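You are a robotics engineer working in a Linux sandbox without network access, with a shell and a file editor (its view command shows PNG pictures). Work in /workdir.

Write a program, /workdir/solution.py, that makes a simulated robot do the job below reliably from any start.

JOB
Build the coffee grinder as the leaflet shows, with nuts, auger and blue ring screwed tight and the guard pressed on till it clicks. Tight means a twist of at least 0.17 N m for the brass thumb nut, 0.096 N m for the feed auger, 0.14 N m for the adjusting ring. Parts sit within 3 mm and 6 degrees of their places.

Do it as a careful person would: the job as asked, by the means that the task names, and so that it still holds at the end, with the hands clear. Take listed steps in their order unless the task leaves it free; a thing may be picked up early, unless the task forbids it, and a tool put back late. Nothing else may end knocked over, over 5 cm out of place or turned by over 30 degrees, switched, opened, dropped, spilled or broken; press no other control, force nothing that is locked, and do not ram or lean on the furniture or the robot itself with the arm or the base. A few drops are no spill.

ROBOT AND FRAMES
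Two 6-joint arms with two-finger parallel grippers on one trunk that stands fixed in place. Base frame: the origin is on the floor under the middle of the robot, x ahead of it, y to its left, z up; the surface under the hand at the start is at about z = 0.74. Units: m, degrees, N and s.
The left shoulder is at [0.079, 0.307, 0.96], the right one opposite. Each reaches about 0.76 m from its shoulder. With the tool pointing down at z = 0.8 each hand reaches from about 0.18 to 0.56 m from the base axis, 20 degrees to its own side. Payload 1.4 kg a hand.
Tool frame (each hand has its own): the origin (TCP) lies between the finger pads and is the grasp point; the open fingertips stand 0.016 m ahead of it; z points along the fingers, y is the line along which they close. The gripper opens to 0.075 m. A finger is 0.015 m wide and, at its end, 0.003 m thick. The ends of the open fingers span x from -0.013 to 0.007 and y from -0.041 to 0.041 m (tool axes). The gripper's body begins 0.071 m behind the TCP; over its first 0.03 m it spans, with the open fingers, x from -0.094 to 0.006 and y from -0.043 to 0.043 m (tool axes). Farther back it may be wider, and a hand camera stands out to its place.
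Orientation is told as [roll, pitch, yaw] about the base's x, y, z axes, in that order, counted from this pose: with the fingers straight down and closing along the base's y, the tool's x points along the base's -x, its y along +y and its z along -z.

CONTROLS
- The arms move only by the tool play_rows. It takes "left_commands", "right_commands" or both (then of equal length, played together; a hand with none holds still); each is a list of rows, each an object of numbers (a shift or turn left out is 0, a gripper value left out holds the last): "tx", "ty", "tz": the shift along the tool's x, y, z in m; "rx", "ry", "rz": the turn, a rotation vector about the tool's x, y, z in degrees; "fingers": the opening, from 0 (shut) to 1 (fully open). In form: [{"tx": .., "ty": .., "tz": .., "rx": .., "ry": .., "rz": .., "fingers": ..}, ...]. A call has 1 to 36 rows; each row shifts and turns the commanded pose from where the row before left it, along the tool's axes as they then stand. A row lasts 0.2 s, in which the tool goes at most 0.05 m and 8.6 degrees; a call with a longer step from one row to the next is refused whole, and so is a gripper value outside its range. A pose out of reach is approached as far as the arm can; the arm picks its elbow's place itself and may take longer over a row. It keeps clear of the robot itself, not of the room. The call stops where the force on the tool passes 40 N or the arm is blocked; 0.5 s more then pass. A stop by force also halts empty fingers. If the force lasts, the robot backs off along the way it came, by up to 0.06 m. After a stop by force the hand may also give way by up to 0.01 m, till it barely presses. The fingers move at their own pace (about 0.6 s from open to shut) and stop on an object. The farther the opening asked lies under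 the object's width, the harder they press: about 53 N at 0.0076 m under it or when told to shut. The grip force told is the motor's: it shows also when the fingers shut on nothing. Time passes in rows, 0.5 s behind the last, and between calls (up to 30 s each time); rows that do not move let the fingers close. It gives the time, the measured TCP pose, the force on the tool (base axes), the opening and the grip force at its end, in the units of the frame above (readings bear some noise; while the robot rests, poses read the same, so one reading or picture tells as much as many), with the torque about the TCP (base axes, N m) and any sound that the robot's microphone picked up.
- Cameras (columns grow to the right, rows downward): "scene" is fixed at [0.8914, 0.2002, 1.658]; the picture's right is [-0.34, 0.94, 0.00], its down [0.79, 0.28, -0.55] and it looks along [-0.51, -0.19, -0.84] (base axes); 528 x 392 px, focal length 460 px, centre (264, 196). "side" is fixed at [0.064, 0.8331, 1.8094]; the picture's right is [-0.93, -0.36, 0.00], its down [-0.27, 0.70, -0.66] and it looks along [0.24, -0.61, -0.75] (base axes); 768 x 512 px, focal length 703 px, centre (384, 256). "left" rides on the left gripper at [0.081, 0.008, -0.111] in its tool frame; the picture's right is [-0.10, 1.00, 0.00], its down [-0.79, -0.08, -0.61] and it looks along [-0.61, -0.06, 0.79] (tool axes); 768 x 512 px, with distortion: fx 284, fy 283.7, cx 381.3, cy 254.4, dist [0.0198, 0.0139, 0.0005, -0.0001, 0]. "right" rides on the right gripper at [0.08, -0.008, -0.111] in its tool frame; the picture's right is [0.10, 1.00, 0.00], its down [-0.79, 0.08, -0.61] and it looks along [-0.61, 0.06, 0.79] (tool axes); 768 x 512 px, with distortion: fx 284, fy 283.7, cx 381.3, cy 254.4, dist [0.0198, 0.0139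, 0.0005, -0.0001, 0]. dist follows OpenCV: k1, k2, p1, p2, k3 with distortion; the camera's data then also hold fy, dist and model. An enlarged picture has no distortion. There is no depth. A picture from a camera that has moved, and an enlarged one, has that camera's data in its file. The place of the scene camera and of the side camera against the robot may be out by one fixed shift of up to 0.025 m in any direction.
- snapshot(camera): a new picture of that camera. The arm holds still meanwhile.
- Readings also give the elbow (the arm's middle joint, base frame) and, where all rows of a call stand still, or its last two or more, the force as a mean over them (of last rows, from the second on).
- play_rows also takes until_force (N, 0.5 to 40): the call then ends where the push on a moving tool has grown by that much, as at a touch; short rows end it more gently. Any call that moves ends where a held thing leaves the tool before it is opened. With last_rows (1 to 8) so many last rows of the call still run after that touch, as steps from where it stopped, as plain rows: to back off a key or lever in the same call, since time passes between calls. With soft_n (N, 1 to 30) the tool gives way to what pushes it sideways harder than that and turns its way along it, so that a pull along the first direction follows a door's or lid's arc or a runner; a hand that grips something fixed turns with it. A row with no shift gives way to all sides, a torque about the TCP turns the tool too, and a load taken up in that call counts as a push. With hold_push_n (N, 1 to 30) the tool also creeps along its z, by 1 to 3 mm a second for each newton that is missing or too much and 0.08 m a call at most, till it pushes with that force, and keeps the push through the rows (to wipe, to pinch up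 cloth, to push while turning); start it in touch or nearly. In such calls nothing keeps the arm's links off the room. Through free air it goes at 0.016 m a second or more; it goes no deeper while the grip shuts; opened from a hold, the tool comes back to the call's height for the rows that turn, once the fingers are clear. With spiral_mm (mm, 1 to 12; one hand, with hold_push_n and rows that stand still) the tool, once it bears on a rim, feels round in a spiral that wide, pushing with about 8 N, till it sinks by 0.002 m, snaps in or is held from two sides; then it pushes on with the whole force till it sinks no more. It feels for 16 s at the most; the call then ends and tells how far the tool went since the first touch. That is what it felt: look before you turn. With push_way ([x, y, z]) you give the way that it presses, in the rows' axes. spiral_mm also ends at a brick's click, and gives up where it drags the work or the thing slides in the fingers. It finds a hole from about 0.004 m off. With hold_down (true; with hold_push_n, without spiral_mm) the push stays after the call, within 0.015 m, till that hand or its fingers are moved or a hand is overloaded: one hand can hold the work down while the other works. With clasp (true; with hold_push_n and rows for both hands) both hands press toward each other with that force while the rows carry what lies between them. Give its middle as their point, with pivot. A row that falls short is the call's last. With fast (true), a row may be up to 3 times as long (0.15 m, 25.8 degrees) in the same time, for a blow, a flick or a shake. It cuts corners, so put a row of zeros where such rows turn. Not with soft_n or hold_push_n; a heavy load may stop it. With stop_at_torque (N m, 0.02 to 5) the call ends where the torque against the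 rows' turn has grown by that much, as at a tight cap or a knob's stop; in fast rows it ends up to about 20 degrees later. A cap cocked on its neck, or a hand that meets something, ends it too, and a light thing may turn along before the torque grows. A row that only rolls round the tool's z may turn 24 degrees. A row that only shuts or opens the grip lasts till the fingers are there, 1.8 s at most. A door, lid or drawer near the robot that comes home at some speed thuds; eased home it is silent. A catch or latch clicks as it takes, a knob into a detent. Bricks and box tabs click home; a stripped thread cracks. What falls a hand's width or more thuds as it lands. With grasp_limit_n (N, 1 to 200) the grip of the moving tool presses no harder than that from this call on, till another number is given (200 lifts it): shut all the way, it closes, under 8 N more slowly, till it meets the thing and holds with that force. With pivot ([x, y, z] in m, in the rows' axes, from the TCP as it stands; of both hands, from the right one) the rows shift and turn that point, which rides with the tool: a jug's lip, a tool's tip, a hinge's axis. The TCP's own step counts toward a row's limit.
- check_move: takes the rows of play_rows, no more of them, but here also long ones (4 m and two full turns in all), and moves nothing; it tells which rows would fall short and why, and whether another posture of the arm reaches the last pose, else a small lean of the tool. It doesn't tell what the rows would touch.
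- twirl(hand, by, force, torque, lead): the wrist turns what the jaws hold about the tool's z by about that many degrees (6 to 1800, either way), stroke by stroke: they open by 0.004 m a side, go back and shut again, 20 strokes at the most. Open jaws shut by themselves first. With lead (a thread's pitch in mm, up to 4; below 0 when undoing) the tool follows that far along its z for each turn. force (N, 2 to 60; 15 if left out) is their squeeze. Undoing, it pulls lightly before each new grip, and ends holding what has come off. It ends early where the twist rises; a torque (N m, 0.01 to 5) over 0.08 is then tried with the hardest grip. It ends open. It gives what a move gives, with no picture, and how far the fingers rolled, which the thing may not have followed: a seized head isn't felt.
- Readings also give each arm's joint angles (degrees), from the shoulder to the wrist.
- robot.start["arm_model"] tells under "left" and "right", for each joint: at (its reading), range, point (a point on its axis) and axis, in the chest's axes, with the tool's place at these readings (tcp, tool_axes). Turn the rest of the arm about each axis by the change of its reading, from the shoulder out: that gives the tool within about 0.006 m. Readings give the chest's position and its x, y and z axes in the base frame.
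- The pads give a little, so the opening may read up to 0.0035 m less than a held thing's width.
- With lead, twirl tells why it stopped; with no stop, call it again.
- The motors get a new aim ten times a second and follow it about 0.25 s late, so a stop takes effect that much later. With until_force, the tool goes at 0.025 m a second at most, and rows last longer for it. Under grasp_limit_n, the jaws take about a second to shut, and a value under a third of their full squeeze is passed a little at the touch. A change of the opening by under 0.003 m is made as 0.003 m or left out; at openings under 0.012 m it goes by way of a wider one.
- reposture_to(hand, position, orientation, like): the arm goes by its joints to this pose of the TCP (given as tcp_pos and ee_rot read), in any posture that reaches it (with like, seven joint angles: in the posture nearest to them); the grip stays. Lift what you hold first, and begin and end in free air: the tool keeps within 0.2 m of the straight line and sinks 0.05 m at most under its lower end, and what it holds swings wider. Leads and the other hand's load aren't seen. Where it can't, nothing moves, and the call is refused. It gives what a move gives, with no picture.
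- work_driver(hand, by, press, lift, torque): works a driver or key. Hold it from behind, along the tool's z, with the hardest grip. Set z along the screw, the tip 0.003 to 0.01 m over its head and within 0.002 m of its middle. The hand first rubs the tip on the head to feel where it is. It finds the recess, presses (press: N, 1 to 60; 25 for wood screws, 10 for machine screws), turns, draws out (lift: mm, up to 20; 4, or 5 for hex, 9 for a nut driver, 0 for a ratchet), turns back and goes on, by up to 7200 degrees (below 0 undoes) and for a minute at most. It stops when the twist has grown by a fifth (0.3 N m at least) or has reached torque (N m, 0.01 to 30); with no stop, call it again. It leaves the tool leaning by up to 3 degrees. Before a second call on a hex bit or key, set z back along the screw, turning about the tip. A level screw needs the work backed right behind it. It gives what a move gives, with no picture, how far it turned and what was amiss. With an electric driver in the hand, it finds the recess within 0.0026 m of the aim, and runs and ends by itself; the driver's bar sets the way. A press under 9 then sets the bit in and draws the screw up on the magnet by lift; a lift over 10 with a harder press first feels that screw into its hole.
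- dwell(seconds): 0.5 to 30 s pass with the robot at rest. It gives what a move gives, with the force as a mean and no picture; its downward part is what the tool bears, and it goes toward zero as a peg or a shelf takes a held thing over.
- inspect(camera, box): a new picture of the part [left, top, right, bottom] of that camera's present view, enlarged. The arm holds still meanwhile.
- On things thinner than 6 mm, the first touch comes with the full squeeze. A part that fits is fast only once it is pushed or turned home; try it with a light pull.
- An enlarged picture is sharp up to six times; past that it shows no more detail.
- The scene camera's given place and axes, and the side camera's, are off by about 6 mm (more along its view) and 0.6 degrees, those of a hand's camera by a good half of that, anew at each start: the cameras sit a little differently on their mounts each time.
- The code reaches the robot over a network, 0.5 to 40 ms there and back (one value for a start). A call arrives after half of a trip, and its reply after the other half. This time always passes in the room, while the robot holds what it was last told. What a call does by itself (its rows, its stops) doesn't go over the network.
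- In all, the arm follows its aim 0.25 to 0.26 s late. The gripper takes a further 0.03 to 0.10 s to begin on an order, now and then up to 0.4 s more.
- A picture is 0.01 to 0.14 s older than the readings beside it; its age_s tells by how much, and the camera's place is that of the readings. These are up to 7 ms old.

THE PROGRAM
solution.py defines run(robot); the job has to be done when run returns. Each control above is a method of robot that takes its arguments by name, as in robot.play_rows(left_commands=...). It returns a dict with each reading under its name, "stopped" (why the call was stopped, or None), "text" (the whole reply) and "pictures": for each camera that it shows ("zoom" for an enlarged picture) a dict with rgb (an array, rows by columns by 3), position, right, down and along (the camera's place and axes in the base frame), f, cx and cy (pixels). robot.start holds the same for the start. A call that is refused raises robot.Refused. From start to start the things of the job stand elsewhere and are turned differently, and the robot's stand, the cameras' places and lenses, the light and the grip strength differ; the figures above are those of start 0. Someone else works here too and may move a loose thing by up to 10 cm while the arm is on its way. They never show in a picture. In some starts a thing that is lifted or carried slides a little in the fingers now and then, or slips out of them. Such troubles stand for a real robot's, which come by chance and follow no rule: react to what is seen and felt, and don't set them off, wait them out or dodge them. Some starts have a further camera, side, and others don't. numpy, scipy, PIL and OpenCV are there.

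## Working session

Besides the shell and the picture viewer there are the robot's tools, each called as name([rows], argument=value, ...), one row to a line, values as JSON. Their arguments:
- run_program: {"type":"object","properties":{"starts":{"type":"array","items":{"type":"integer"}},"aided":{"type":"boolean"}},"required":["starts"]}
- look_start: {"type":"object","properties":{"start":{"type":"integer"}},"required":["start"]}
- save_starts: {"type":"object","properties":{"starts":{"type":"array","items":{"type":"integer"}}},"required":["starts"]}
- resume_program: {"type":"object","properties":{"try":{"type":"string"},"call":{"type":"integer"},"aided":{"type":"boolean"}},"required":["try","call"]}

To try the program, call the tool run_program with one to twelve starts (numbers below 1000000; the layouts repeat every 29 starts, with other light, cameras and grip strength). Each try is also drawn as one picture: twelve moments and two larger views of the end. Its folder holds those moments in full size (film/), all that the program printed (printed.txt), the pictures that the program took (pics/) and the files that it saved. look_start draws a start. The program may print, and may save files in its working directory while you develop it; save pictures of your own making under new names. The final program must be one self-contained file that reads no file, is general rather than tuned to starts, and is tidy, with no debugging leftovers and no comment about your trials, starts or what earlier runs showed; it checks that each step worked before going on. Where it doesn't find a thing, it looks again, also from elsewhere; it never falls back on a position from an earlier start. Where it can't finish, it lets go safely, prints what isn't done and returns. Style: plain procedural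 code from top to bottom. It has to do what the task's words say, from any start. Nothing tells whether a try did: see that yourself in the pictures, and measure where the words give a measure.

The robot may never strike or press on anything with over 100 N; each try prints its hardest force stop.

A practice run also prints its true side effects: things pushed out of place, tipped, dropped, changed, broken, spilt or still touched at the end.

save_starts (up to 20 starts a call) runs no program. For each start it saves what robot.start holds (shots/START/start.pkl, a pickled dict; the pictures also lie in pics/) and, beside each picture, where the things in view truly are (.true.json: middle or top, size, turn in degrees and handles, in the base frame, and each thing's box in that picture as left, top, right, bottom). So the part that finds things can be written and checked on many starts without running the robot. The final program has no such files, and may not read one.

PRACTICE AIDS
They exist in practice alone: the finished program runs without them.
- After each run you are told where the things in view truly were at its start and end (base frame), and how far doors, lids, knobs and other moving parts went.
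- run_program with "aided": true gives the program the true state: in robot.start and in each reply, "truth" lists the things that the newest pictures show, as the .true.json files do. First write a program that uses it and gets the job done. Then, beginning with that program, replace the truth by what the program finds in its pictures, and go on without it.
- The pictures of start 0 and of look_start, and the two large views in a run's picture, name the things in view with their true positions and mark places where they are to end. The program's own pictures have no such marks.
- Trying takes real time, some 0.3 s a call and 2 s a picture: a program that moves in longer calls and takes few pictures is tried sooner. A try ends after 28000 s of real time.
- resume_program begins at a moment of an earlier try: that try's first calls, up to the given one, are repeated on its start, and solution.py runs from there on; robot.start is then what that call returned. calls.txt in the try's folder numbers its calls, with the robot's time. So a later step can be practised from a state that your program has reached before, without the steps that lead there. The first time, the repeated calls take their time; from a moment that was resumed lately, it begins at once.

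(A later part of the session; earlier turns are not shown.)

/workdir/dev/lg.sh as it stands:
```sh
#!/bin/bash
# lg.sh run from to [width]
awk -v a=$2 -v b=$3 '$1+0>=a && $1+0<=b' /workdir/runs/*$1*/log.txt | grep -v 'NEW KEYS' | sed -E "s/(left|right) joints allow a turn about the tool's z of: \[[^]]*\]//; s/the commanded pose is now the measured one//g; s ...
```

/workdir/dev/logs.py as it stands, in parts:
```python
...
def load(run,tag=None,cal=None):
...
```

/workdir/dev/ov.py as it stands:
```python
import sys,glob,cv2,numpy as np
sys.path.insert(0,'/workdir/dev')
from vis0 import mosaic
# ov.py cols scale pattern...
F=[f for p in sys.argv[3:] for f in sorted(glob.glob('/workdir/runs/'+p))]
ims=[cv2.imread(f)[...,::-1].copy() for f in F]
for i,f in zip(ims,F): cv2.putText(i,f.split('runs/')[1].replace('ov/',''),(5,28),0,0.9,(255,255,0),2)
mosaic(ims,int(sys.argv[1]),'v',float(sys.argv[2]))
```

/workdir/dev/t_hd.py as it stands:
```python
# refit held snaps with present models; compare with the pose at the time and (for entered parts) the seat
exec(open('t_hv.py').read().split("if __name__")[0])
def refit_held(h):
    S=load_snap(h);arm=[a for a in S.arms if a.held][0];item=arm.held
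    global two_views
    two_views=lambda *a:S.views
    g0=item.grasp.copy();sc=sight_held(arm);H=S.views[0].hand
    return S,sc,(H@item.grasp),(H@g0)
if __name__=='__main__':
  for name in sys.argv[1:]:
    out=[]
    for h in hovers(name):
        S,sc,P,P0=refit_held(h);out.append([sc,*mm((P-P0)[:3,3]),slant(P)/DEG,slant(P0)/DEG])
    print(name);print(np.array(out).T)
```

```bash
cd /workdir; dev/lg.sh 029_start121 940 968 220; python3 - <<'E'
import pickle,numpy as np
np.set_printoptions(precision=1,suppress=True,linewidth=200)
M=pickle.load(open('runs/029_start121/moves.pkl','rb'))
for m in M:
    if 976<=m[0]<=994: print(m[0],m[1],'aim',np.degrees(m[3]),'j',np.degrees(m[4]),'F',m[5],'op %.1f'%(m[7]*1000),m[8])
E
sed -n '976,995p' runs/029_start121/calls.txt | cut -c1-250; rm -f pics/v.png; python3 dev/ov.py 2 1 '029_start121/ov/968_*.jpg' '029_start121/ov/994_*.jpg' '029_start121/ov/997_*.jpg'
```

```text
946 tighten True steps [(np.float64(-1.2), 0.0), (np.float64(-1.7), 0.24), (np.float64(-1.9), 0.24), (np.float64(-2.1), 0.26), (np.float64(-1.9), 0.27), (np.float64(-2.3), 0.26), (np.float64(-1.9), 0.28), (np.float64(-2.
950 seated adjusting ring h 0.2 sc 0.68 [0.49 0.57] [-0.2 -0.5 1.1] tilt 0.0 spin -119.7 | TRUE [-0.9 -1.1] z 74-90 tilt 0 yaw 36
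950 CHECKPOINT adjusting ring cpu 193
955 study hopper gasket 0.73 moved [ 1.5 -0.2 -0.2] at [ 455.5 -287.3 753.4] tilt 0
955 take hopper gasket r c2.4 [l15 r0 y-1]->[l15 r0 y0] stop 2 w49 g[ 2. 0 21.] to [402 -1 844]
961 settle 1 moves from [ 1.3 0.7 -0.1] to 1.0 [ 1.4 0.5 -0.1] [-0.11 -0.14 0.44]
962 settle 0 moves from [ 0.4 -1.3 0 ] to 0.7 [ 0.4 -1.3 0 ] [-0.01 -0.16 -0.2 ]
968 held 0.75 views [0.62 0.62] grasp change [-0.5 0.3 0.1] [-0.16 -0.05 -0.15] base [-0.4 -0.2 0.3] tilt 0.1 spin 0.1
976 right aim [41.4 40.5 76.9 47.2 86.5 -4.3] j [41.4 40.4 77.1 47.1 86.4 -3.9] F [ 0.1 -0.6  0.1] op 42.3 hopper gasket
977 right aim [41.4 42.9 76.9 47.2 86.4 -3.9] j [41.4 41.6 77.1 47.  86.4 -3.8] F [-0.5  0.7  0.7] op 42.6 hopper gasket
978 right aim [41.4 43.1 77.  47.1 86.4 -3.8] j [41.4 41.7 77.1 47.  86.4 -3.8] F [0.7 0.  2.2] op 42.3 hopper gasket
979 right aim [41.4 43.3 76.9 47.1 86.4 -3.8] j [41.5 42.1 76.9 47.2 86.5 -3.8] F [-0.3 -1.8  0.2] op 42.6 hopper gasket
980 right aim [40.9 39.8 79.1 44.9 85.8 -3.8] j [41.2 41.3 78.2 45.7 86.1 -3.8] F [0.9 1.4 0. ] op 42.3 hopper gasket
981 right aim [41.2 41.4 78.1 45.8 86.1 -3.8] j [41.2 41.4 78.1 45.8 86.  -3.8] F [-0.7 -0.8  0.1] op 42.3 None
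982 right aim [41.2 41.4 78.1 45.8 86.1 -3.8] j [41.2 41.4 78.1 45.9 85.9 -3.8] F [-1.7 -1.4 -1.2] op 45.0 None
983 right aim [41.2 41.4 78.1 45.8 86.1 -3.8] j [41.1 41.4 78.  46.  85.4 -3.8] F [-1.4  0.5 -1.6] op 41.4 None
984 right aim [41.1 41.5 77.  46.9 85.4 -3.9] j [41.2 41.5 77.8 46.2 85.3 -3.7] F [-0.8 -0.1 -2.2] op 41.4 None
985 right aim [41.1 41.5 77.  46.9 85.4 -3.9] j [41.1 41.5 77.5 46.6 85.5 -3.8] F [-1.7 -0.9 -1.4] op 44.7 None
986 right aim [41.1 41.5 77.  46.9 85.4 -3.9] j [41.1 41.6 77.4 46.7 85.1 -3.5] F [-0.7 -1.2 -1.5] op 41.1 None
987 right aim [41.1 41.7 76.3 47.7 85.1 -3.5] j [41.  41.7 77.2 46.9 85.  -3.5] F [ 0.  -0.3 -2.3] op 41.1 None
988 right aim [41.1 41.7 76.3 47.7 85.1 -3.5] j [41.1 41.7 77.1 47.1 85.2 -3.5] F [-1.1 -1.2 -2.1] op 44.7 None
989 right aim [41.1 41.7 76.3 47.7 85.1 -3.5] j [41.1 41.7 77.1 47.1 85.  -3.2] F [-0.6 -1.  -1.4] op 41.1 None
990 right aim [41.  41.8 76.  48.1 85.  -3.3] j [41.1 41.7 77.1 47.1 85.  -3.2] F [-1.5 -0.9 -2.3] op 41.1 None
991 right aim [41.1 39.5 72.4 53.1 85.  -3.2] j [41.1 41.2 73.7 52.3 85.  -3.1] F [ 0.8  0.9 -2.6] op 40.8 None
992 right aim [41.1 39.5 72.4 53.1 85.  -3.2] j [40.7 41.2 73.1 52.5 86.9 -3.3] F [ 1.  -1.1 -1.6] op 74.7 None
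976 1474.3 s play_rows
977 1475.4 s play_rows
978 1476.5 s play_rows
979 1477.6 s play_rows
980 1478.8 s play_rows
981 1479.9 s play_rows
982 1485.4 s play_rows
983 1486.3 s play_rows
984 1487.5 s play_rows
985 1493.0 s play_rows
986 1493.9 s play_rows
987 1495.1 s play_rows
988 1500.6 s play_rows
989 1501.5 s play_rows
990 1502.6 s play_rows
991 1504.2 s play_rows
992 1505.1 s play_rows
993 1505.1 s inspect
994 1505.1 s inspect
995 1512.1 s play_rows
```

View /workdir/pics/v.png

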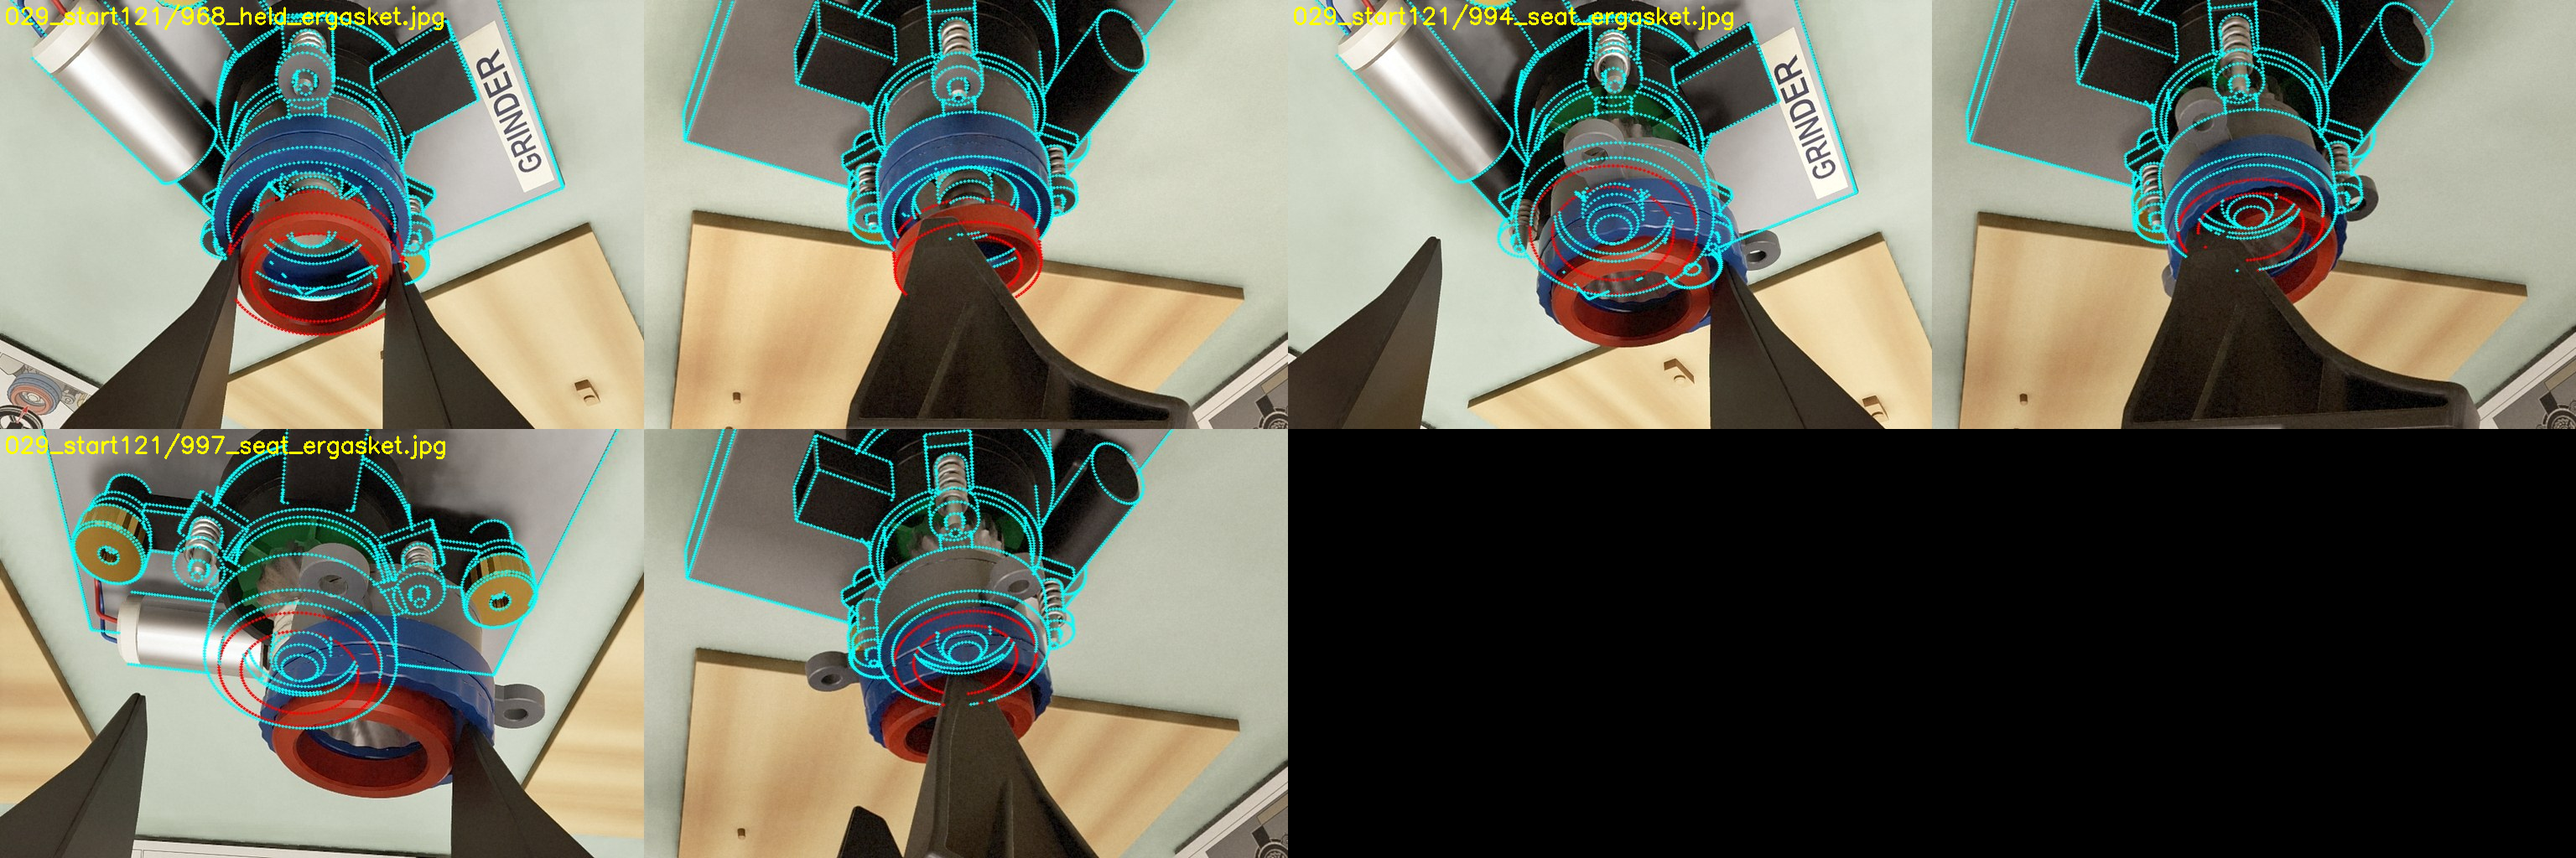

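```bash
cd /workdir; dev/lg.sh 029_start139 690 770 220; echo; dev/lg.sh 029_start100 420 510 220
```

```text
690 seated short spring h 0.3 sc 0.63 [0.6 0.57] [-0.6 0 0.9] tilt 1.2 spin -0.4 | TRUE [ 0.1 37.5] z 54-68 tilt 0 yaw 87
690 CHECKPOINT short spring cpu 155
697 study short spring 0.46 moved [3.7 0.1 1. ] at [ 279.3 -309.5 747.2] tilt 0
697 take short spring r c2.3 [l4 r0 y-57]->[l4 r0 y0] stop 3 w10 g[ 1. 0 20.] to [387 -11 814]
702 settle 0 moves from [1.1 0.1 1.3] to 0.8 [1.1 0.1 1.3] [ 0.16 -0.15 -0.12]
705 settle 2 moves from [ 1.5 0 1.5] to 0.4 [-0.4 0.2 -0.4] [-0.07 0.35 0.05]
706 shut F [-0.1 -0.1 0.5] T [-0.02 0 0.01] open 9.0 grip 36
711 held 0.75 views [0.59 0.63] grasp change [ 1.2 -0.3 -5.7] [-0.69 -1.47 0.12] base [ 0.1 0.2 -0.8] tilt 0.2 spin -0.0
720 settle 8 moves from [ 0.5 -0.1 -2. ] to 2.1 [ 0.8 0.6 -1.4] [ 0.13 0.13 -0.44]
721 sink 13.4 went [-0.4 -0.4 -2.7] F [-0.8 -0.6 5.5] T [-0.05 -0.01 0 ] open 9.0 grip 36
724 held 0.71 views [0.6 0.63] grasp change [0 0 -0.2] [-0.21 -1.05 0.03] base [ 0.5 -0.1 -0.1] tilt 0.3 spin -0.1
724 entered False [ 0.3 0.8 28. ] entry 23.1
727 held 0.70 views [0.6 0.64] grasp change [ 0.1 0 -0.1] [-0.16 0.32 0.02] base [ 0.1 -0.6 0.1] tilt 0.0 spin -0.1
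732 settle 5 moves from [ 2.1 1.4 -1.7] to 0.4 [ 0 0 -0.5] [-0.77 0.95 -0.38]
733 sink 12.5 went [-0.3 -0.3 -1.4] F [-0.1 0 4.3] T [-0.02 0.03 -0.03] open 9.0 grip 36
736 held 0.78 views [0.6 0.64] grasp change [ 0.1 -0.1 -0.1] [-0.27 -0.19 0.03] base [0.2 0.5 0.1] tilt 0.1 spin 0.1
736 entered False [ 1.4 1. 28.2] entry 23.1
739 held 0.72 views [0.6 0.63] grasp change [0 0 -0.] [-0.07 -0.2 0.01] base [0 -0.3 0.1] tilt 0.0 spin -0.0
747 settle 8 moves from [ 1.6 0.5 -0.3] to 2.2 [-0.9 -1. 0.3] [-1.96 1.78 -0.55]
748 sink 11.7 went [ -0.4 -0.5 -11.5] F [ 0.3 -0.4 0.8] T [ 0.01 -0.01 -0.03] open 9.0 grip 36
752 on pin True [1.7, 2.0, 0.3, 0.2]
752 entered True [ 3.1 1.6 16.4] entry 23.1
755 let go at z 69.8 F [-1.6 -1.1 4.6] T [ 0.12 -0.17 -0.02] open 9.0 grip 36
759 seated short spring h -1.3 sc 0.22 [0.61 0.6 ] [-1. 0.3 -0.8] tilt 0.5 spin -0.4 | TRUE [-26.1 -14.3] z 54-68 tilt 0 yaw 151
762 seated short spring h 0.3 sc 0.22 [0.64 0.62] [-1. 0.4 0.8] tilt 0.6 spin -0.4 | TRUE [-26.1 -14.3] z 54-68 tilt 0 yaw 151
765 seated short spring h 0.7 sc 0.20 [0.61 0.66] [-1. 0.4 1.3] tilt 0.9 spin -0.4 | TRUE [-26.1 -14.3] z 54-68 tilt 0 yaw 151
765 FAILED the short spring isn't on its place @ confirm<put_on<fit_part
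769 study short spring -0.02 moved [ 2.9 7.6 -43. ] at [392. -3.8 759.4] tilt 13

444 SEARCH brass thumb nut finger guard [ 501 -199 760] t0 r0.61; burr carrier [516 -55 759] t0 r0.58; adjusting ring [415 -27 756] t0 r0.71; hopper gasket [ 406 -144 753] t0 r0.79; paddle wheel [419 412 755] t0 r0.37; r
448 study brass thumb nut 0.55 moved [1.2 0.2 2.3] at [455.5 197. 747.5] tilt 0
448 take brass thumb nut l c3.8 [l14 r0 y-71]->[l14 r0 y0] stop 0 w24 g[ 3. 0 20.] to [523 107 792]
453 settle 0 moves from [-1.2 0.1 -1.3] to 0.9 [-1.2 0.1 -1.3] [-0.05 0.25 -0.01]
457 settle 3 moves from [-0.3 -0.2 -1.9] to 1.0 [ 0.5 -0.4 -1.3] [-0.08 0.14 -0.01]
458 shut F [ 0.6 0.1 -0.1] T [-0.01 0.02 0.01] open 22.7 grip 18
464 held 0.65 views [0.69 0.57] grasp change [-0.8 0 2.3] [ 0.29 -1.04 -0.18] base [-0.3 -0.1 -0.8] tilt 0.4 spin -0.1
471 settle 7 moves from [ 2.7 -0.5 -5.3] to 0.7 [-0.2 0 -1.5] [0.37 0.82 0.59]
474 sink 13.5 went [ -4.7 2.4 -10.9] F [-0.2 0.4 2.9] T [0 0.01 0 ] open 22.7 grip 19
477 held 0.60 views [0.7 0.66] grasp change [-0.1 0.1 0 ] [ 0.06 -0.26 -0.02] base [-0.1 -0.1 0 ] tilt 0.0 spin -0.1
477 entered False [-3. 1.7 7.7] entry 11.5
480 held 0.61 views [0.69 0.66] grasp change [ 0.1 0 -0.1] [-0.14 0.25 0.08] base [-0.2 0.3 0.6] tilt 0.1 spin 0.1
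488 settle 8 moves from [ 5.2 -2.7 -1.3] to 1.9 [ 1.5 -0.6 0.8] [ 0.2 -0.04 -1.5 ]
489 sink 11.2 went [-3. 1.3 -9.4] F [-2.6 0.2 1.6] T [ 0.02 -0.02 0.01] open 22.7 grip 19
492 held 0.60 views [0.7 0.63] grasp change [-0.1 0.1 0 ] [-0.1 -0.35 0.04] base [ 0.1 -0.6 -0.8] tilt 0.1 spin -0.0
492 entered True [-2.7 0.6 7.4] entry 11.5
495 let go at z 38.1 F [-1.6 0.5 1.7] T [ 0.01 -0.02 0 ] open 22.7 grip 19
499 seated brass thumb nut h 0.6 sc 0.14 [0.61 0.65] [ 0.1 -0.1 0.6] tilt 0.8 spin 0.0 | TRUE [-59. -1.1] z 28-62 tilt 131 yaw -49
502 seated brass thumb nut h 0.5 sc 0.18 [0.62 0.66] [ 0 0 0.5] tilt 0.2 spin -0.0 | TRUE [-59. -1.1] z 28-62 tilt 131 yaw -49
506 seated brass thumb nut h -0.5 sc 0.16 [0.65 0.63] [ 0 0 -0.5] tilt 0.6 spin -0.0 | TRUE [-59. -1.1] z 28-62 tilt 131 yaw -49
506 FAILED the brass thumb nut isn't on its place @ confirm<put_on<fit_part
510 study brass thumb nut 0.18 moved [ 2.9 8.6 -13.3] at [528.9 116.1 764.9] tilt 90
```

```bash
cd /workdir; rm -f pics/v.png; python3 dev/ov.py 2 0.8 '029_start139/ov/711_*.jpg' '029_start139/ov/724_*.jpg' '029_start139/ov/739_*.jpg' '029_start139/ov/759_*.jpg'
```

```text
(no output)
```

View /workdir/pics/v.png

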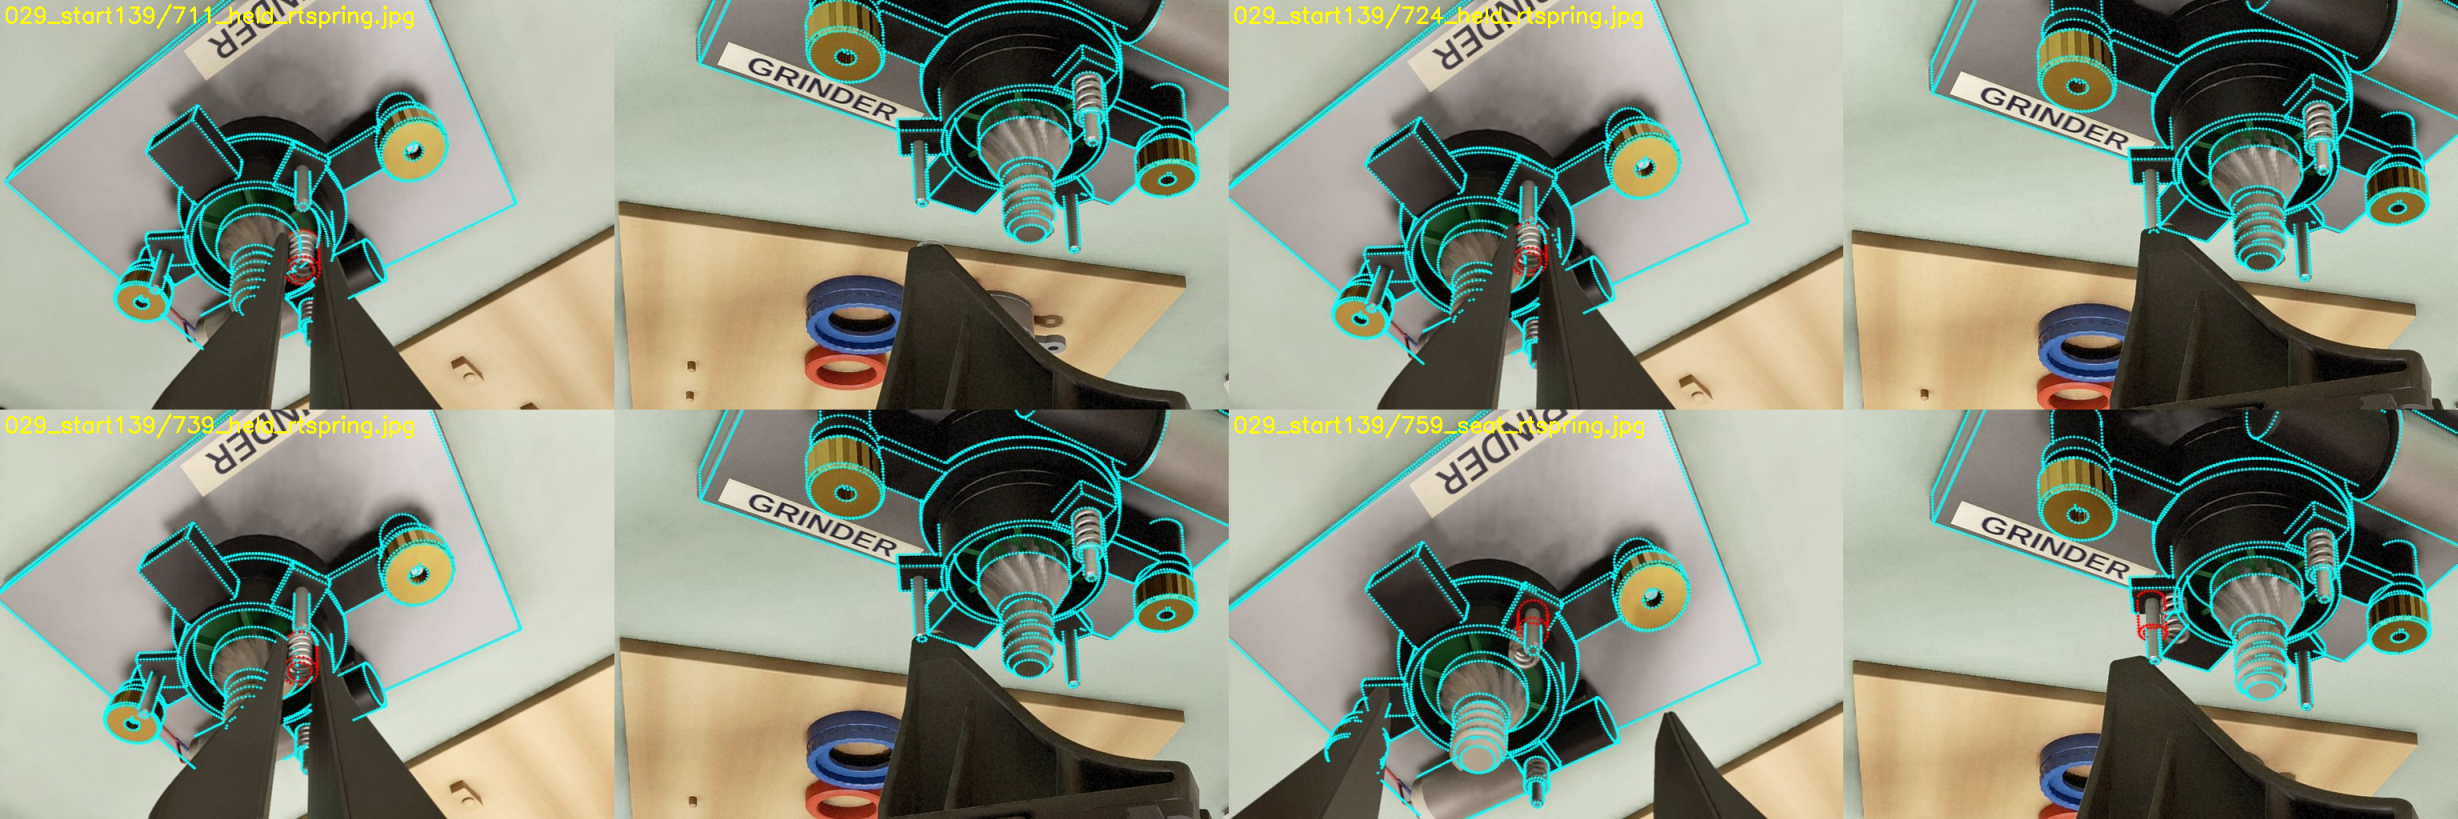

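```bash
cd /workdir; cat dev/rd.py; cat dev/t_hd3.py; for r in runs/028_start* runs/029_start*; do awk -v r=${r##*/} '/ take /{k=$5" "$6; first=1; d=$0} / held /{if(first&&k~/spring/){sub(/.*held/,"",$0); sub(/base.*/,"",$0); sub(/views \[[^]]*\]/,"",$0); printf "%s %s |", substr(r,10), $0; first=0}} / entered /{if(k~/spring/){sub(/.*entered/,"",$0); sub(/entry.*/,"",$0); printf "%s", $0}} / let go /{if(k~/spring/) printf "\n"}' $r/log.txt; done | sed -E 's/  +/ /g; s/grasp change//' | cut -c1-170
```

```text
"""Access to a run's checkpoints and snaps with the present code."""
import sys; sys.path.insert(0,'/workdir/dev')
exec(open('/workdir/dev/sol.py').read()+open('/workdir/dev/devkit.py').read().split('RECENT=[]')[0])
from vis0 import mosaic
import vis0
truth=lambda s: vis0.truth(s%29)
def ck(run,call): vars(job).update(vars(thaw(open(f'/workdir/runs/{run}/ck{call}.pkl','rb'))));upgrade()
def picture(run,call):
    return cv2.imread(glob.glob(f'/workdir/runs/{run}/pics/%03d_*.png'%(call+1))[0])[...,::-1].copy()
def load_snap(pattern):
    f=sorted(glob.glob('/workdir/runs/'+pattern+'*.pkl'))[0];S=thaw(open(f,'rb'));run=f.split('/')[3]
    for v,p in zip(S.views,S.png): v.rgb=cv2.imdecode(p,1);vars(v).pop('open',0)
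    job.things,job.arms,job.boards,job.base=S.things,S.arms,S.boards,S.base
    return S
exec(open('t_hd.py').read().split("if __name__=='__main__':\n  for")[0])
def with_prior(h):
    S=load_snap(h);arm=[a for a in S.arms if a.held][0];item=arm.held
    run,c=h.split('/')[0],int(h.split('/')[-1][:-5])
    l=[l for l in open(f'/workdir/runs/{run}/log.txt') if l.startswith('%d '%c) and ' held ' in l][0]
    v=[np.array(x.split(),float) for x in re.findall(r'\[([^\]]*)\]',l)]
    item.grasp=frame(turn(-v[2]*DEG)@item.grasp[:3,:3],item.grasp[:3,3]-v[1]*MM);g0=item.grasp.copy()
    global two_views
    two_views=lambda *a:S.views
    sc=sight_held(arm);return [sc,*mm(item.grasp[:3,3]-g0[:3,3]),slant(S.views[0].hand@item.grasp)/DEG]
if __name__=='__main__':
  for a,b in [(0,0),(0.25,0),(0.5,0),(0.25,0.02),(0.5,0.02),(0.75,0.02)]:
    SQ=lambda s:(s**-a,s+b)
    o=np.array([with_prior(h) for h in hovers('gasket')]);print(a,b,o.ravel())
  def ends2(R=4.05,w=1.8,h=14): return [tube(R+w/2-0.15,R-w/2,w/2+.3,h-w/2-.3,edges='s')]+[hoop(R,w,z) for z in (w/2,h-w/2)]
  for name,sol in [('tube',[tube(5,3.3,0,14)]),('tube2',[tube(4.85,3.2,0.6,13.4)]),('ends',ends2(4,2)),('ends1.8',ends2(4,1.8))]:
    SPRING.solids=sol;o=np.array([with_prior(h) for h in hovers('spring')]);print(name,'mean',o.mean(0),'std',o.std(0));print(o.T[[0,1,3]])

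101 0.68  [-1.3 0.2 1.8] [-0.3 2.24 0.13] | True [-1. -0.6 14. ] 
101 0.44  [-1.9 0. 1.3] [ 0.02 0.71 -0.01] | True [ 0.9 -0.6 16.4] 
101 0.55  [0. 0.2 0.2] [ 0.2 -2.48 -0.15] | True [-0.4 -0.4 14.1] 

106 0.59  [-2.1 -0.1 2.7] [-0.25 0.44 0.1 ] | True [-0.7 -0.3 14.8] 
106 0.58  [-0.3 0.2 1.4] [ 0.27 2.37 -0.29] | True [-1.2 0.5 15.1] 

106 0.54  [-1.2 0.1 0.3] [ 0.24 -1.23 -0.09] | True [ 0.5 -0.4 15.6] 
108 0.50  [ 3.1 0. -5.4] [-0.28 4.12 0.32] | True [-3. -2.6 14.9] 
108 0.52  [-0.3 -0.1 -0.4] [-0.29 2.02 0.19] | True [-0.1 0. 12.8] 
108 0.52  [-0.2 0.1 -1. ] [-0.01 1.42 0.02] | True [-0.5 0.2 15. ] 

109 0.58  [-0.3 0.2 -0.8] [ 0.28 0.42 -0.24] | False [ 3.1 -0.5 24.4] True [-0.9 0.2 14.2] 
109 0.43  [-0.5 -0.1 0.3] [-0.13 1.02 0.1 ] | True [-0.5 -0.6 13.3] 

109 0.60  [-2.6 0.1 2. ] [ 0.13 -1.38 -0.14] | True [-0.7 -0.4 15.7] 
90 0.42  [-1.3 -0.2 0.5] [ 0.01 -0.47 -0.01] | True [ 0.1 2. 14.8] 


90 0.57  [ 0.2 0.2 -0.7] [ 0.24 0.92 -0.1 ] | True [-0.6 -0.6 15.9] 


90 0.54  [-1. 0. 0.4] [ 0.04 2.11 -0.01] | True [-0.5 1. 14.7] 

91 0.56  [-0.9 -0.1 1.4] [-0.28 2.33 0.13] | True [-0.7 0. 15.1] 
91 0.62  [-0.5 0.2 1.6] [-0.53 2.07 0.35] | True [-1.2 -0. 14.3] 


91 0.56  [-0.5 0. -0.7] [-0.46 -0.36 0.27] | False [ 4.1 -3.1 24.3] True [-0.6 -1.1 13.7] 
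97 0.62  [ 0. -0. 0.6] [-0.55 -0.59 0.32] | True [-0.2 -0.2 16.2] 
97 0.55  [ 1. -0.1 -1.6] [ 0.2 1.51 -0.22] | False [ 2.4 2. 22.9] True [-0.1 0.6 15.4] 

97 0.57  [-1.9 0.2 1.6] [-0.14 -1.47 0.07] | True [-0.8 -0.1 16.7] 
99 0.65  [-0.5 0.1 0.4] [ 0.09 1.93 -0.11] | True [-1.4 0.8 13.5] 
99 0.49  [0. 0.1 0.2] [ 0.69 2.85 -0.47] | True [ 0.4 -0. 14.9] 
99 0.49  [ 0.5 -0.1 0.1] [-0.46 4.37 0.43] | True [-0.7 0.9 14.5] 
121 0.61  [ 0.1 0.1 -0.1] [-0.04 2.18 0.02] | True [-1. -0.9 15.7] 
121 0.54  [-1.6 -0.1 0.4] [-0.28 -0.19 0.3 ] | False [ 1.7 0.4 24.6] False [ 1.7 1.6 24.5] False [ 1.3 0.7 24.4] False [ 1.4 2.2 24.2] True [-2.6 -1.6 14.8] 
121 0.48  [ 0.1 -0.1 -1.2] [-0.08 -2.74 0.03] | True [-2.3 -1. 15.4] 

127 0.59  [-0.8 0. 1.8] [ 0.14 0.53 -0.03] | True [-1.1 -0.8 15.3] 
127 0.68  [-0.3 -0.1 0.6] [-0.31 1.17 0.14] | True [ 0.5 -0.5 14.4] 
127 0.66  [ 0.2 -0.1 0.4] [ 0.54 2.11 -0.48] | True [-0. -0.1 13.5] 
131 0.64  [-2.3 -0. 4.6] [-0.78 1.97 0.69] | True [ 0.1 -0.1 14.3] 
131 0.62  [-2. 0.2 3.9] [ 0.28 3.64 -0.27] | True [-1.8 -0. 14.3] 
131 0.65  [-0.8 -0.1 0.7] [-0.12 0.39 0.12] | True [-0.3 0.9 14.9] 

133 0.70  [-1.4 0. 3.1] [ 0.67 1.73 -0.58] | True [-0.8 -0.6 14.3] 
133 0.52  [-0.1 0.1 -1.3] [-0.27 -5.86 0.13] | True [-1.8 -0. 14.9] 

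133 0.66  [-0.4 -0.1 0.5] [ 0.23 1.1 -0.1 ] | True [-1.4 0.5 13.1] 
134 0.50  [ 3.2 -0.1 -4.5] [-0.05 1.49 0.03] | False [ 5.4 2.9 25.6] True [-1.5 0.2 16. ] 
134 0.72  [-1. -0. 1.7] [ 0.2 1.42 -0.18] | True [-0.2 0.4 14.8] 
134 0.63  [ 1.1 -0.2 0.1] [-0.09 2.01 0.04] | True [-0.4 0.4 14.1] 
136 0.63  [-0.5 -0.1 0.4] [-0.19 2.37 0.13] | True [-0.9 -0.8 15.7] 
136 0.67  [-0.2 -0.1 -0.1] [-0.04 0.15 0.04] | True [-1.9 0.3 12.4] 
136 0.47  [-0.4 0.1 -0.7] [ 0.07 2.35 -0.06] | True [-0.7 0.4 15.3] 
139 0.47  [ 0.2 -0.1 -0.5] [-0.65 0.84 0.55] | True [-0.3 -0.2 14.6] 
139 0.75  [ 1.2 -0.3 -5.7] [-0.69 -1.47 0.12] | False [ 0.3 0.8 28. ] False [ 1.4 1. 28.2] True [ 3.1 1.6 16.4] 
139 0.72  [ 1.7 -0.2 -5. ] [-0.31 0.04 0.12] | False [ 1.2 1.6 26.8] False [ 1. 1.2 26.2] False [ 2.2 0.6 26.1] False [ 0.3 2.1 26.1] False [ 1.2 2.2 26.5] False [ 2.1 1.
139 0.54  [ 0.5 -0.1 -0.6] [-0.01 0.61 0.01] | True [-0.5 0.2 16.3] 
142 0.46  [ 0.5 -0. -0.3] [-0.21 2.35 0.1 ] | False [ 1.2 0.3 24.9] False [ 3.9 3.8 12.9] False [ 2.9 1.7 25.1] True [-1.7 0.1 14. ] 
142 0.56  [ 0.2 0.1 -0.5] [ 0.17 -5.13 -0.09] | True [ 0. 0.6 12.3] 
142 0.54  [ 0.8 0.1 -0.4] [-0.05 2.36 0.03] | True [-1.6 1.2 15.2] 
143 0.76  [ 0.8 0. -1.1] [ 0.12 0.85 -0.13] | True [-1.1 0.7 15.2] 
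143 0.53  [ 0.9 -0.1 -1.2] [-0.23 -4.55 0.12] | True [-1.7 -0.1 14.5] 
143 0.65  [ 0. -0. 0.2] [ 0.06 1.72 -0.04] | True [-0.6 0.6 15.7] 
144 0.68  [-1.9 0.1 1.8] [-0.56 0.93 0.48] | True [-1.1 0.2 16.5] 
144 0.54  [-0.2 -0.2 -0.3] [-0.08 0.47 0.08] | False [ 1.2 1.8 24.7] False [ 1. 0.8 23.9] False [ 2.4 1.7 23.4] False [-0.1 0.5 22.5] True [-2.2 -0.4 10.9] 

144 0.60  [-0.6 0.2 -0.5] [-0.01 1.69 0. ] | False [ 2.3 -1. 22.8] True [-0.6 0.3 15.3] 

95 0.71  [0.5 0.1 1.3] [-0.47 2.68 0.23] | True [-0.7 0.4 13.6] 
95 0.50  [-1.1 0.1 -1. ] [ 0.21 -0.3 -0.12] | True [ 0.2 0.7 13.4] 
95 0.60  [-0.1 0. -0.4] [ 0.48 2.11 -0.53] | True [-0.2 0.4 13.6] 
```

```bash
cd /workdir/dev; cat t_hd.py | head -40; sed -n 1,110p ../src/36_parts.py; cat ../src/34_fit.py
```

```text
# refit held snaps with present models; compare with the pose at the time and (for entered parts) the seat
exec(open('t_hv.py').read().split("if __name__")[0])
def refit_held(h):
    S=load_snap(h);arm=[a for a in S.arms if a.held][0];item=arm.held
    global two_views
    two_views=lambda *a:S.views
    g0=item.grasp.copy();sc=sight_held(arm);H=S.views[0].hand
    return S,sc,(H@item.grasp),(H@g0)
if __name__=='__main__':
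  for name in sys.argv[1:]:
    out=[]
    for h in hovers(name):
        S,sc,P,P0=refit_held(h);out.append([sc,*mm((P-P0)[:3,3]),slant(P)/DEG,slant(P0)/DEG])
    print(name);print(np.array(out).T)

# ---------------------------------------------------------------- the grinder (sizes in mm, z up from each part's foot)

POSTS = (90, 210, 330)
STUDS = (0, 180)


def kind(name, colour, solids, seats=(), grips=(), entry=0, folds=0, tilts=(), spins=1, squeeze=20):
    """seats: (radius, angle, height) on the base; grips: (x, y, z, width); entry: how far it slides to its seat;
    folds: in how many turns it fits, 0 for any; tilts: how it may lie; spins: in how many turns a fit is begun;
    squeeze: the grip (N); colour: see colour_of."""
    hull = np.concatenate([carried(solid.pose, skin(solid)) for solid in solids])
    height = hull[:, 2].max()
    return Record(name=name, solids=solids, hull=hull, height=height, radius=np.hypot(*hull[:, :2].T).max(),
                  middle=UP * height / 2, entry=entry * MM, folds=folds, grips=np.array(grips) * MM, tilts=tilts,
                  colour=np.array(colour), outlines={}, tight=0, push=0, release=-1 * MM,
                  spins=np.arange(spins) * 2 * np.pi / spins, squeeze=squeeze,
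                  seats=[frame(None, (level(angle * DEG) * radius + UP * z) * MM) for radius, angle, z in seats])


TRAY = kind("board", (0, 0.35, -0.45), [block((-145, 145), (-135, 135), (0, 8), edges="t")], folds=2)

PEG = kind("peg", (0, 0.35, -0.45), [tube(2.5, 0, 0, 6)])
REST = kind("rest", (0, 0.35, -0.45), [block((-4, 4), (-12, 12), (0, 7)), tube(3.5, 0, 7, 11)])
BOARD_FITTINGS = ([(PEG, -110, y) for y in (-105, -60, -15)], [(REST, -100, 15), (REST, -10, -95), (REST, -20, -15)])

BASE = kind("grinder base", (0, 0, 0), [
    block((-95, 95), (-70, 70), (0, 12)), tube(36, 33, 12, 28, edges="tis"), tube(33, 0, 12, 16, edges=""),
    tube(9, 0, 16, 17, edges="t"), tube(4, 0, 17, 76.8, edges="s"), tube(4, 0, 76.8, 78, top=2.9, edges="t"),
    tube(15, 0, 13.5, 72, at=(0, 52, 27), lying=True, edges="bs"),
    tube(11, 0, -28.5, 13.5, at=(0, 52, 27), lying=True, edges="bs"),
    *[solid for spin in STUDS for solid in (
        tube(8, 0, 12, 28, at=(68, 0, 0), spin=spin, edges="tbs"), block((35, 61), (-2, 2), (12, 26), spin, "t"),
        tube(3, 0, 28, 42.3, at=(68, 0, 0), spin=spin, edges="s"),
        tube(3, 0, 42.3, 43.3, top=2, at=(68, 0, 0), spin=spin, edges="t"))]], grips=[(0, 0, 55, 8)], folds=1, squeeze=60)

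GEAR = kind("drive gear", (0.2, 0.06, 0.06), [tube(30.1, 0, 0.2, 8.7), *bevelled(10, 4.4, 8.7, 19, 1.3, "ts")],
            [(0, 0, 17)], [(0, 0, 16, 20)], 61, tilts=[13])

CHAMBER = kind("grinding chamber", (-1.47, 0.14, 0.03), [
    tube(36, 10, 0, 3.8), tube(29.8, 27.3, 3.8, 25.5, edges="tis"), tube(27.3, 16.5, 3.8, 10.5, edges="i"),
    block((-11, 11), (-54, -28), (9, 21)),
    *[solid for spin in STUDS for solid in (
        block((35, 59), (-8, 8), (0, 3.8), spin, "tb"), tube(11, 3.75, 0, 3.8, at=(68, 0, 0), spin=spin))],
    *[solid for spin in POSTS for solid in (
        block((28, 45), (-7, 7), (21, 25.4), spin), tube(2.5, 0, 25.4, 47.6, at=(38, 0, 0), spin=spin, edges="s"),
        tube(2.5, 0, 47.6, 48.7, top=1.5, at=(38, 0, 0), spin=spin, edges="t"))]],
    [(0, 0, 28)], [(0, 0, 22, 59.6), (0, -44, 17, 22), *[(*level(spin * DEG)[:2] * 38, 37, 5) for spin in POSTS]], 15.3, 1, squeeze=35)

NUT = kind("brass thumb nut", (-0.55, 0.34, -0.7), [*bevelled(12.25, 3.3, 4.7, 15, 0.8), tube(6.9, 3.3, 0, 4.7, edges="bsu")],
           [(68, spin, 31.8) for spin in STUDS], [(0, 0, 10, 24.4)], 11.5, tilts=[20, 48, 90, 180])

WASHER = kind("felt washer", (0.02, 0.15, -0.15), [tube(14.9, 4.5, 0.3, 4.7)], [(0, 0, 36)], [(0, 0, 3, 30)], 42)

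PADDLE = kind("paddle wheel", (-0.32, -0.53, -0.39), [tube(24.8, 0, 0.3, 2.2), tube(9, 4.4, 2.2, 7.8, edges="i")],
              [(0, 0, 41)], [(0, 0, 2, 50)], 37)

CONE = kind("cone burr", (-0.4, 0.1, -0.03), [tube(16.5, 0, 0.3, 7, edges="bs"), tube(16.7, 4.4, 7, 17.7, top=10.1, edges="tbis")],
            [(0, 0, 49)], [(0, 0, 5, 34)], 29, tilts=[20])

AUGER = kind("feed auger", (0.05, 0.08, 0.01), [
    tube(7.7, 4.2, 0, 10, edges="bsu"), tube(7.7, 0, 10, 19.8, edges="s"), tube(7.7, 0, 19.8, 22.1, top=5.6, edges="tbs"),
    coil(7.9, 2.9, 2, 18.5, 5)], [(0, 0, 67.3)], [(0, 0, 13, 18.5)], 10.7, tilts=[90], spins=5)

SPRING = kind("short spring", (-0.37, 0.16, -0.05), [tube(4.85, 3.2, 0.6, 13.4), tube(4.1, 3.9, 0, 14, edges="")],
              [(38, spin, 53.6) for spin in POSTS], [(0, 0, 12, 10)], 23.1, tilts=[90])
SPRING_CLOSE_UP = altered(SPRING, solids=[hoop(4, 2, z) for z in (1, 4, 7, 10, 13)], outlines={})

CARRIER = kind("burr carrier", (-0.9, 0.15, 0.01), [
    tube(26, 22, 0, 18), tube(25, 22, 18, 22.4, edges="ti"), tube(22, 18.7, 0, 3, edges="iu"),
    *[solid for spin in POSTS for solid in (
        block((25, 33), (-5, 5), (13.5, 18), spin, "tb"),
        tube(7.5, 3.05, 13.5, 18, at=(38, 0, 0), spin=spin, edges="tbisu"))]],
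    [(0, 0, 54.3)], [(0, 0, 17, 52)], 8.9, 3)

BURR = kind("ring burr", (-0.47, 0.24, -0.14), [tube(20.5, 17.3, 0, 0.9, edges=""), *bevelled(21.4, 17.3, 0.9, 24, 1)],
            [(0, 0, 57.5)], [(0, 0, 18, 42.8)], 19.3)

RING = kind("adjusting ring", (-0.94, -0.31, 0.62), [tube(29.4, 24.9, 0.3, 15.6), tube(24.9, 18, 9, 10.7, edges="i")],
            [(0, 0, 73.3)], [(0, 0, 12.5, 58.8)], 8.6)

GASKET = kind("hopper gasket", (-0.97, 1.0, -0.25), [tube(24.55, 17.85, 1, 9), tube(23.4, 19, 0, 10, edges="")],
              [(0, 0, 83.8)], [(0, 0, 8.5, 49)], 5.5, squeeze=6)

GUARD = kind("finger guard", (-1.45, 0.18, 0), [tube(29.3, 19.1, 0, 7.8), *bevelled(7.8, 0, 4, 23.7, 3, "ts")],
             [(0, 0, 90.3)], [(0, 0, 16, 16)], 6)

# Threads: the twist that counts as tight (N m), the pitch, and the grip (N) while running down.
for part, tight, pitch, stroke_grip in ((NUT, 0.17, 1, 8), (AUGER, 0.096, 1.25, 10), (RING, 0.14, 2, 6)):
    part.tight, part.pitch, part.stroke_grip, part.release = tight, pitch * MM, stroke_grip, part.entry - 7 * MM

# The fingers squeeze the gasket narrower than its ring, so they have to open above that.
GASKET.release = 4 * MM

# Where the fingertips press a part home: the radius and the height on it, and the most force (N).
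for part, radius, height, force in ((GEAR, 8, 19, 8), (CHAMBER, 28.5, 25.5, 10), (WASHER, 8, 5, 6), (PADDLE, 8, 8, 6),
                                    (CONE, 8, 17.6, 8), (CARRIER, 23.5, 22.4, 8), (BURR, 20, 24, 8), (GASKET, 21, 10, 16),
                                    (GUARD, 24, 7.5, 31)):
    part.crown, part.crown_height, part.push = radius * MM, height * MM, force

LARGE = [CHAMBER, GUARD, CARRIER, RING, GASKET, PADDLE, GEAR, BURR]
SMALL = [NUT, CONE, WASHER, AUGER, SPRING]
LEAFLET = [GEAR, CHAMBER, NUT, WASHER, PADDLE, CONE, AUGER, SPRING, CARRIER, BURR, RING, GASKET, GUARD]


# ---------------------------------------------------------------- fitting solids to pictures

def slopes_of(rgb):
    """The products xx, xy and yy of the colours' slopes."""
    tone = cv2.GaussianBlur(cv2.log(np.maximum(rgb, 0) + np.float32(25)), (0, 0), 0.8)
    gx, gy = cv2.Sobel(tone, -1, 1, 0, scale=0.125), cv2.Sobel(tone, -1, 0, 1, scale=0.125)
    return cv2.merge([cv2.transform(product, np.ones((1, 3))) for product in (gx * gx, gx * gy, gy * gy)])


def patch(view, centre, radius, grain):
    """The part of a picture round centre, at grain metres a pixel, with the slopes of its colours."""
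    local = (centre - view.pose[:3, 3]) @ view.pose[:3, :3]
    if local[2] < 0.45 * norm(local):
        return None
    scale, middle = norm(local) / view.f / grain, pixels_of(view, centre)
    half = view.f * radius * norm(local) / local[2] ** 2 + 10 / scale
    low, high = np.int32(np.maximum(middle - half, 0)), np.int32(np.minimum(middle + half, view.rgb.shape[1::-1]))
    if np.any((high - low) * scale < 16):
        return None
    rgb = cv2.resize(view.rgb[low[1]:high[1], low[0]:high[0]], None, fx=scale, fy=scale,
                     interpolation=cv2.INTER_AREA if scale < 1 else cv2.INTER_CUBIC)
    part = Record(pose=view.pose, dist=view.dist, f=view.f * scale, fy=view.fy * scale, rgb=rgb, slopes=slopes_of(rgb),
                  cx=(view.cx - low[0] + 0.5) * scale - 0.5, cy=(view.cy - low[1] + 0.5) * scale - 0.5)
    free = 1 - hand_shadow(view, part) if view.opening is not None else np.ones(rgb.shape[:2], np.uint8)
    part.free = cv2.erode(free, np.ones((5, 5), np.uint8), borderValue=0)
    return part


def sample(image, pixels):
    return cv2.remap(image, pixels.astype(np.float32), None, cv2.INTER_LINEAR)


def edge_strength(slopes, nx, ny):
    xx, xy, yy = cv2.split(slopes)
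    across = np.abs(xx * (nx * nx) + xy * (2 * nx * ny) + yy * (ny * ny))
    return np.maximum(np.sqrt(across) - 0.6 * np.sqrt(np.abs(xx + yy - across)), 0)


def projected_edges(part, points, ways):
    pixels = pixels_of(part, points)
    normals = unit(pixels_of(part, points + ways * 0.1 * MM) - pixels)[:, ::-1] * [1, -1]
    return pixels, normals


def nearest_edges(part, pixels, normals, window):
    """For each pixel: how far along its normal the likeliest edge lies, and how clear that is."""
    steps = np.arange(-np.ceil(2 * window) - 1, np.ceil(2 * window) + 2)
    line = pixels[:, None] + steps[:, None] * normals[:, None]
    strength = edge_strength(sample(part.slopes, line), *np.float32(normals.T[:, :, None]))
    before, here, after = strength[:, :-2], strength[:, 1:-1], strength[:, 2:]
    offset = steps[1:-1] + 0.5 * (after - before) / np.maximum(2 * here - before - after, 1e-6)
    clear = (here > before) * (here >= after) * here ** 2 / (here ** 2 + 0.02 ** 2)
    best = np.arange(len(line)), np.argmax(clear * here ** 0.25 * np.exp(-0.5 * (offset / window) ** 2), 1)
    return np.where(clear[best] > 0, offset[best], 0), clear[best]


def fit_level(solids, pose, parts, grain, spread, cover=(), slack=0.35 * MM, windows=(3, 2.2, 1.6, 1.2, 1)):
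    """Moves the solids onto the edges in the patches. Each patch may be off by a small shift of its own."""
    start, size = pose, 6 + 2 * len(parts)
    cover = placed(cover, inverse(pose))
    lines = [outline(solids, carried(inverse(pose), part.pose[:3, 3]), 4 * grain, cover) for part in parts]
    shifts = np.array([part.shift for part in parts])
    prior = np.concatenate([spread, np.full(size - 6, slack)]) ** -2.0
    for window in windows:
        state = np.concatenate([-pose_error(start, pose), shifts.ravel()])
        normal, pull, scores = np.diag(prior), -prior * state, []
        for k, (part, (points, ways)) in enumerate(zip(parts, lines)):
            levers = points @ pose[:3, :3].T
            points = levers + pose[:3, 3] + part.pose[:3, :2] @ shifts[k]
            pixels, normals = projected_edges(part, points, ways @ pose[:3, :3].T)
            seen = sample(part.free, pixels[None])[0] > 0 if len(pixels) else []
            if not np.any(seen):
                continue
            offset, clear = nearest_edges(part, pixels[seen], normals[seen], window)
            local = (points[seen] - part.pose[:3, 3]) @ part.pose[:3, :3]
            slope = np.column_stack([normals[seen], -(normals[seen] * local[:, :2]).sum(1) / local[:, 2]])
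            slope *= part.f / local[:, 2:]
            way = slope @ part.pose[:3, :3].T
            rows = np.zeros((len(way), size))
            rows[:, :3], rows[:, 3:6], rows[:, 6 + 2 * k:8 + 2 * k] = way, cross(levers[seen], way), slope[:, :2]
            weight = clear / (1 + (offset / window) ** 2) ** 2 / (2 * window) ** 2
            normal += rows.T * weight @ rows
            pull += rows.T @ (weight * offset)
            scores.append(clear * np.exp(-0.5 * offset ** 2))
        step = np.linalg.solve(normal, pull)
        pose, shifts = shifted(turned(pose, step[3:6], pose[:3, 3]), step[:3]), shifts + step[6:].reshape(-1, 2)
    counts = np.array([len(score) for score in scores] + [0])
    means = np.array([score.sum() / (len(score) + 3) for score in scores] + [0])
    weights = counts ** 0.3 + 1e-9
    return Record(pose=pose, score=np.average(np.sqrt(means), weights=weights) ** 2, count=counts.sum(), shifts=shifts)


def fit(solids, pose, views, radius, grains, spread, cover=(), slack=0.35 * MM, shifts=()):
    shifts = dict(shifts)
    found = Record(pose=pose, score=0.0, count=0, shifts=shifts)
    for grain in grains:
        parts = {k: patch(view, found.pose[:3, 3], radius, grain * MM) for k, view in enumerate(views)}
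        parts = {k: part for k, part in parts.items() if part}
        for k, part in parts.items():
            part.shift = shifts.get(k, np.zeros(2))
        if parts:
            found = fit_level(solids, found.pose, list(parts.values()), grain * MM, spread, cover, slack)
            shifts = found.shifts = dict(zip(parts, found.shifts))
    return found
```

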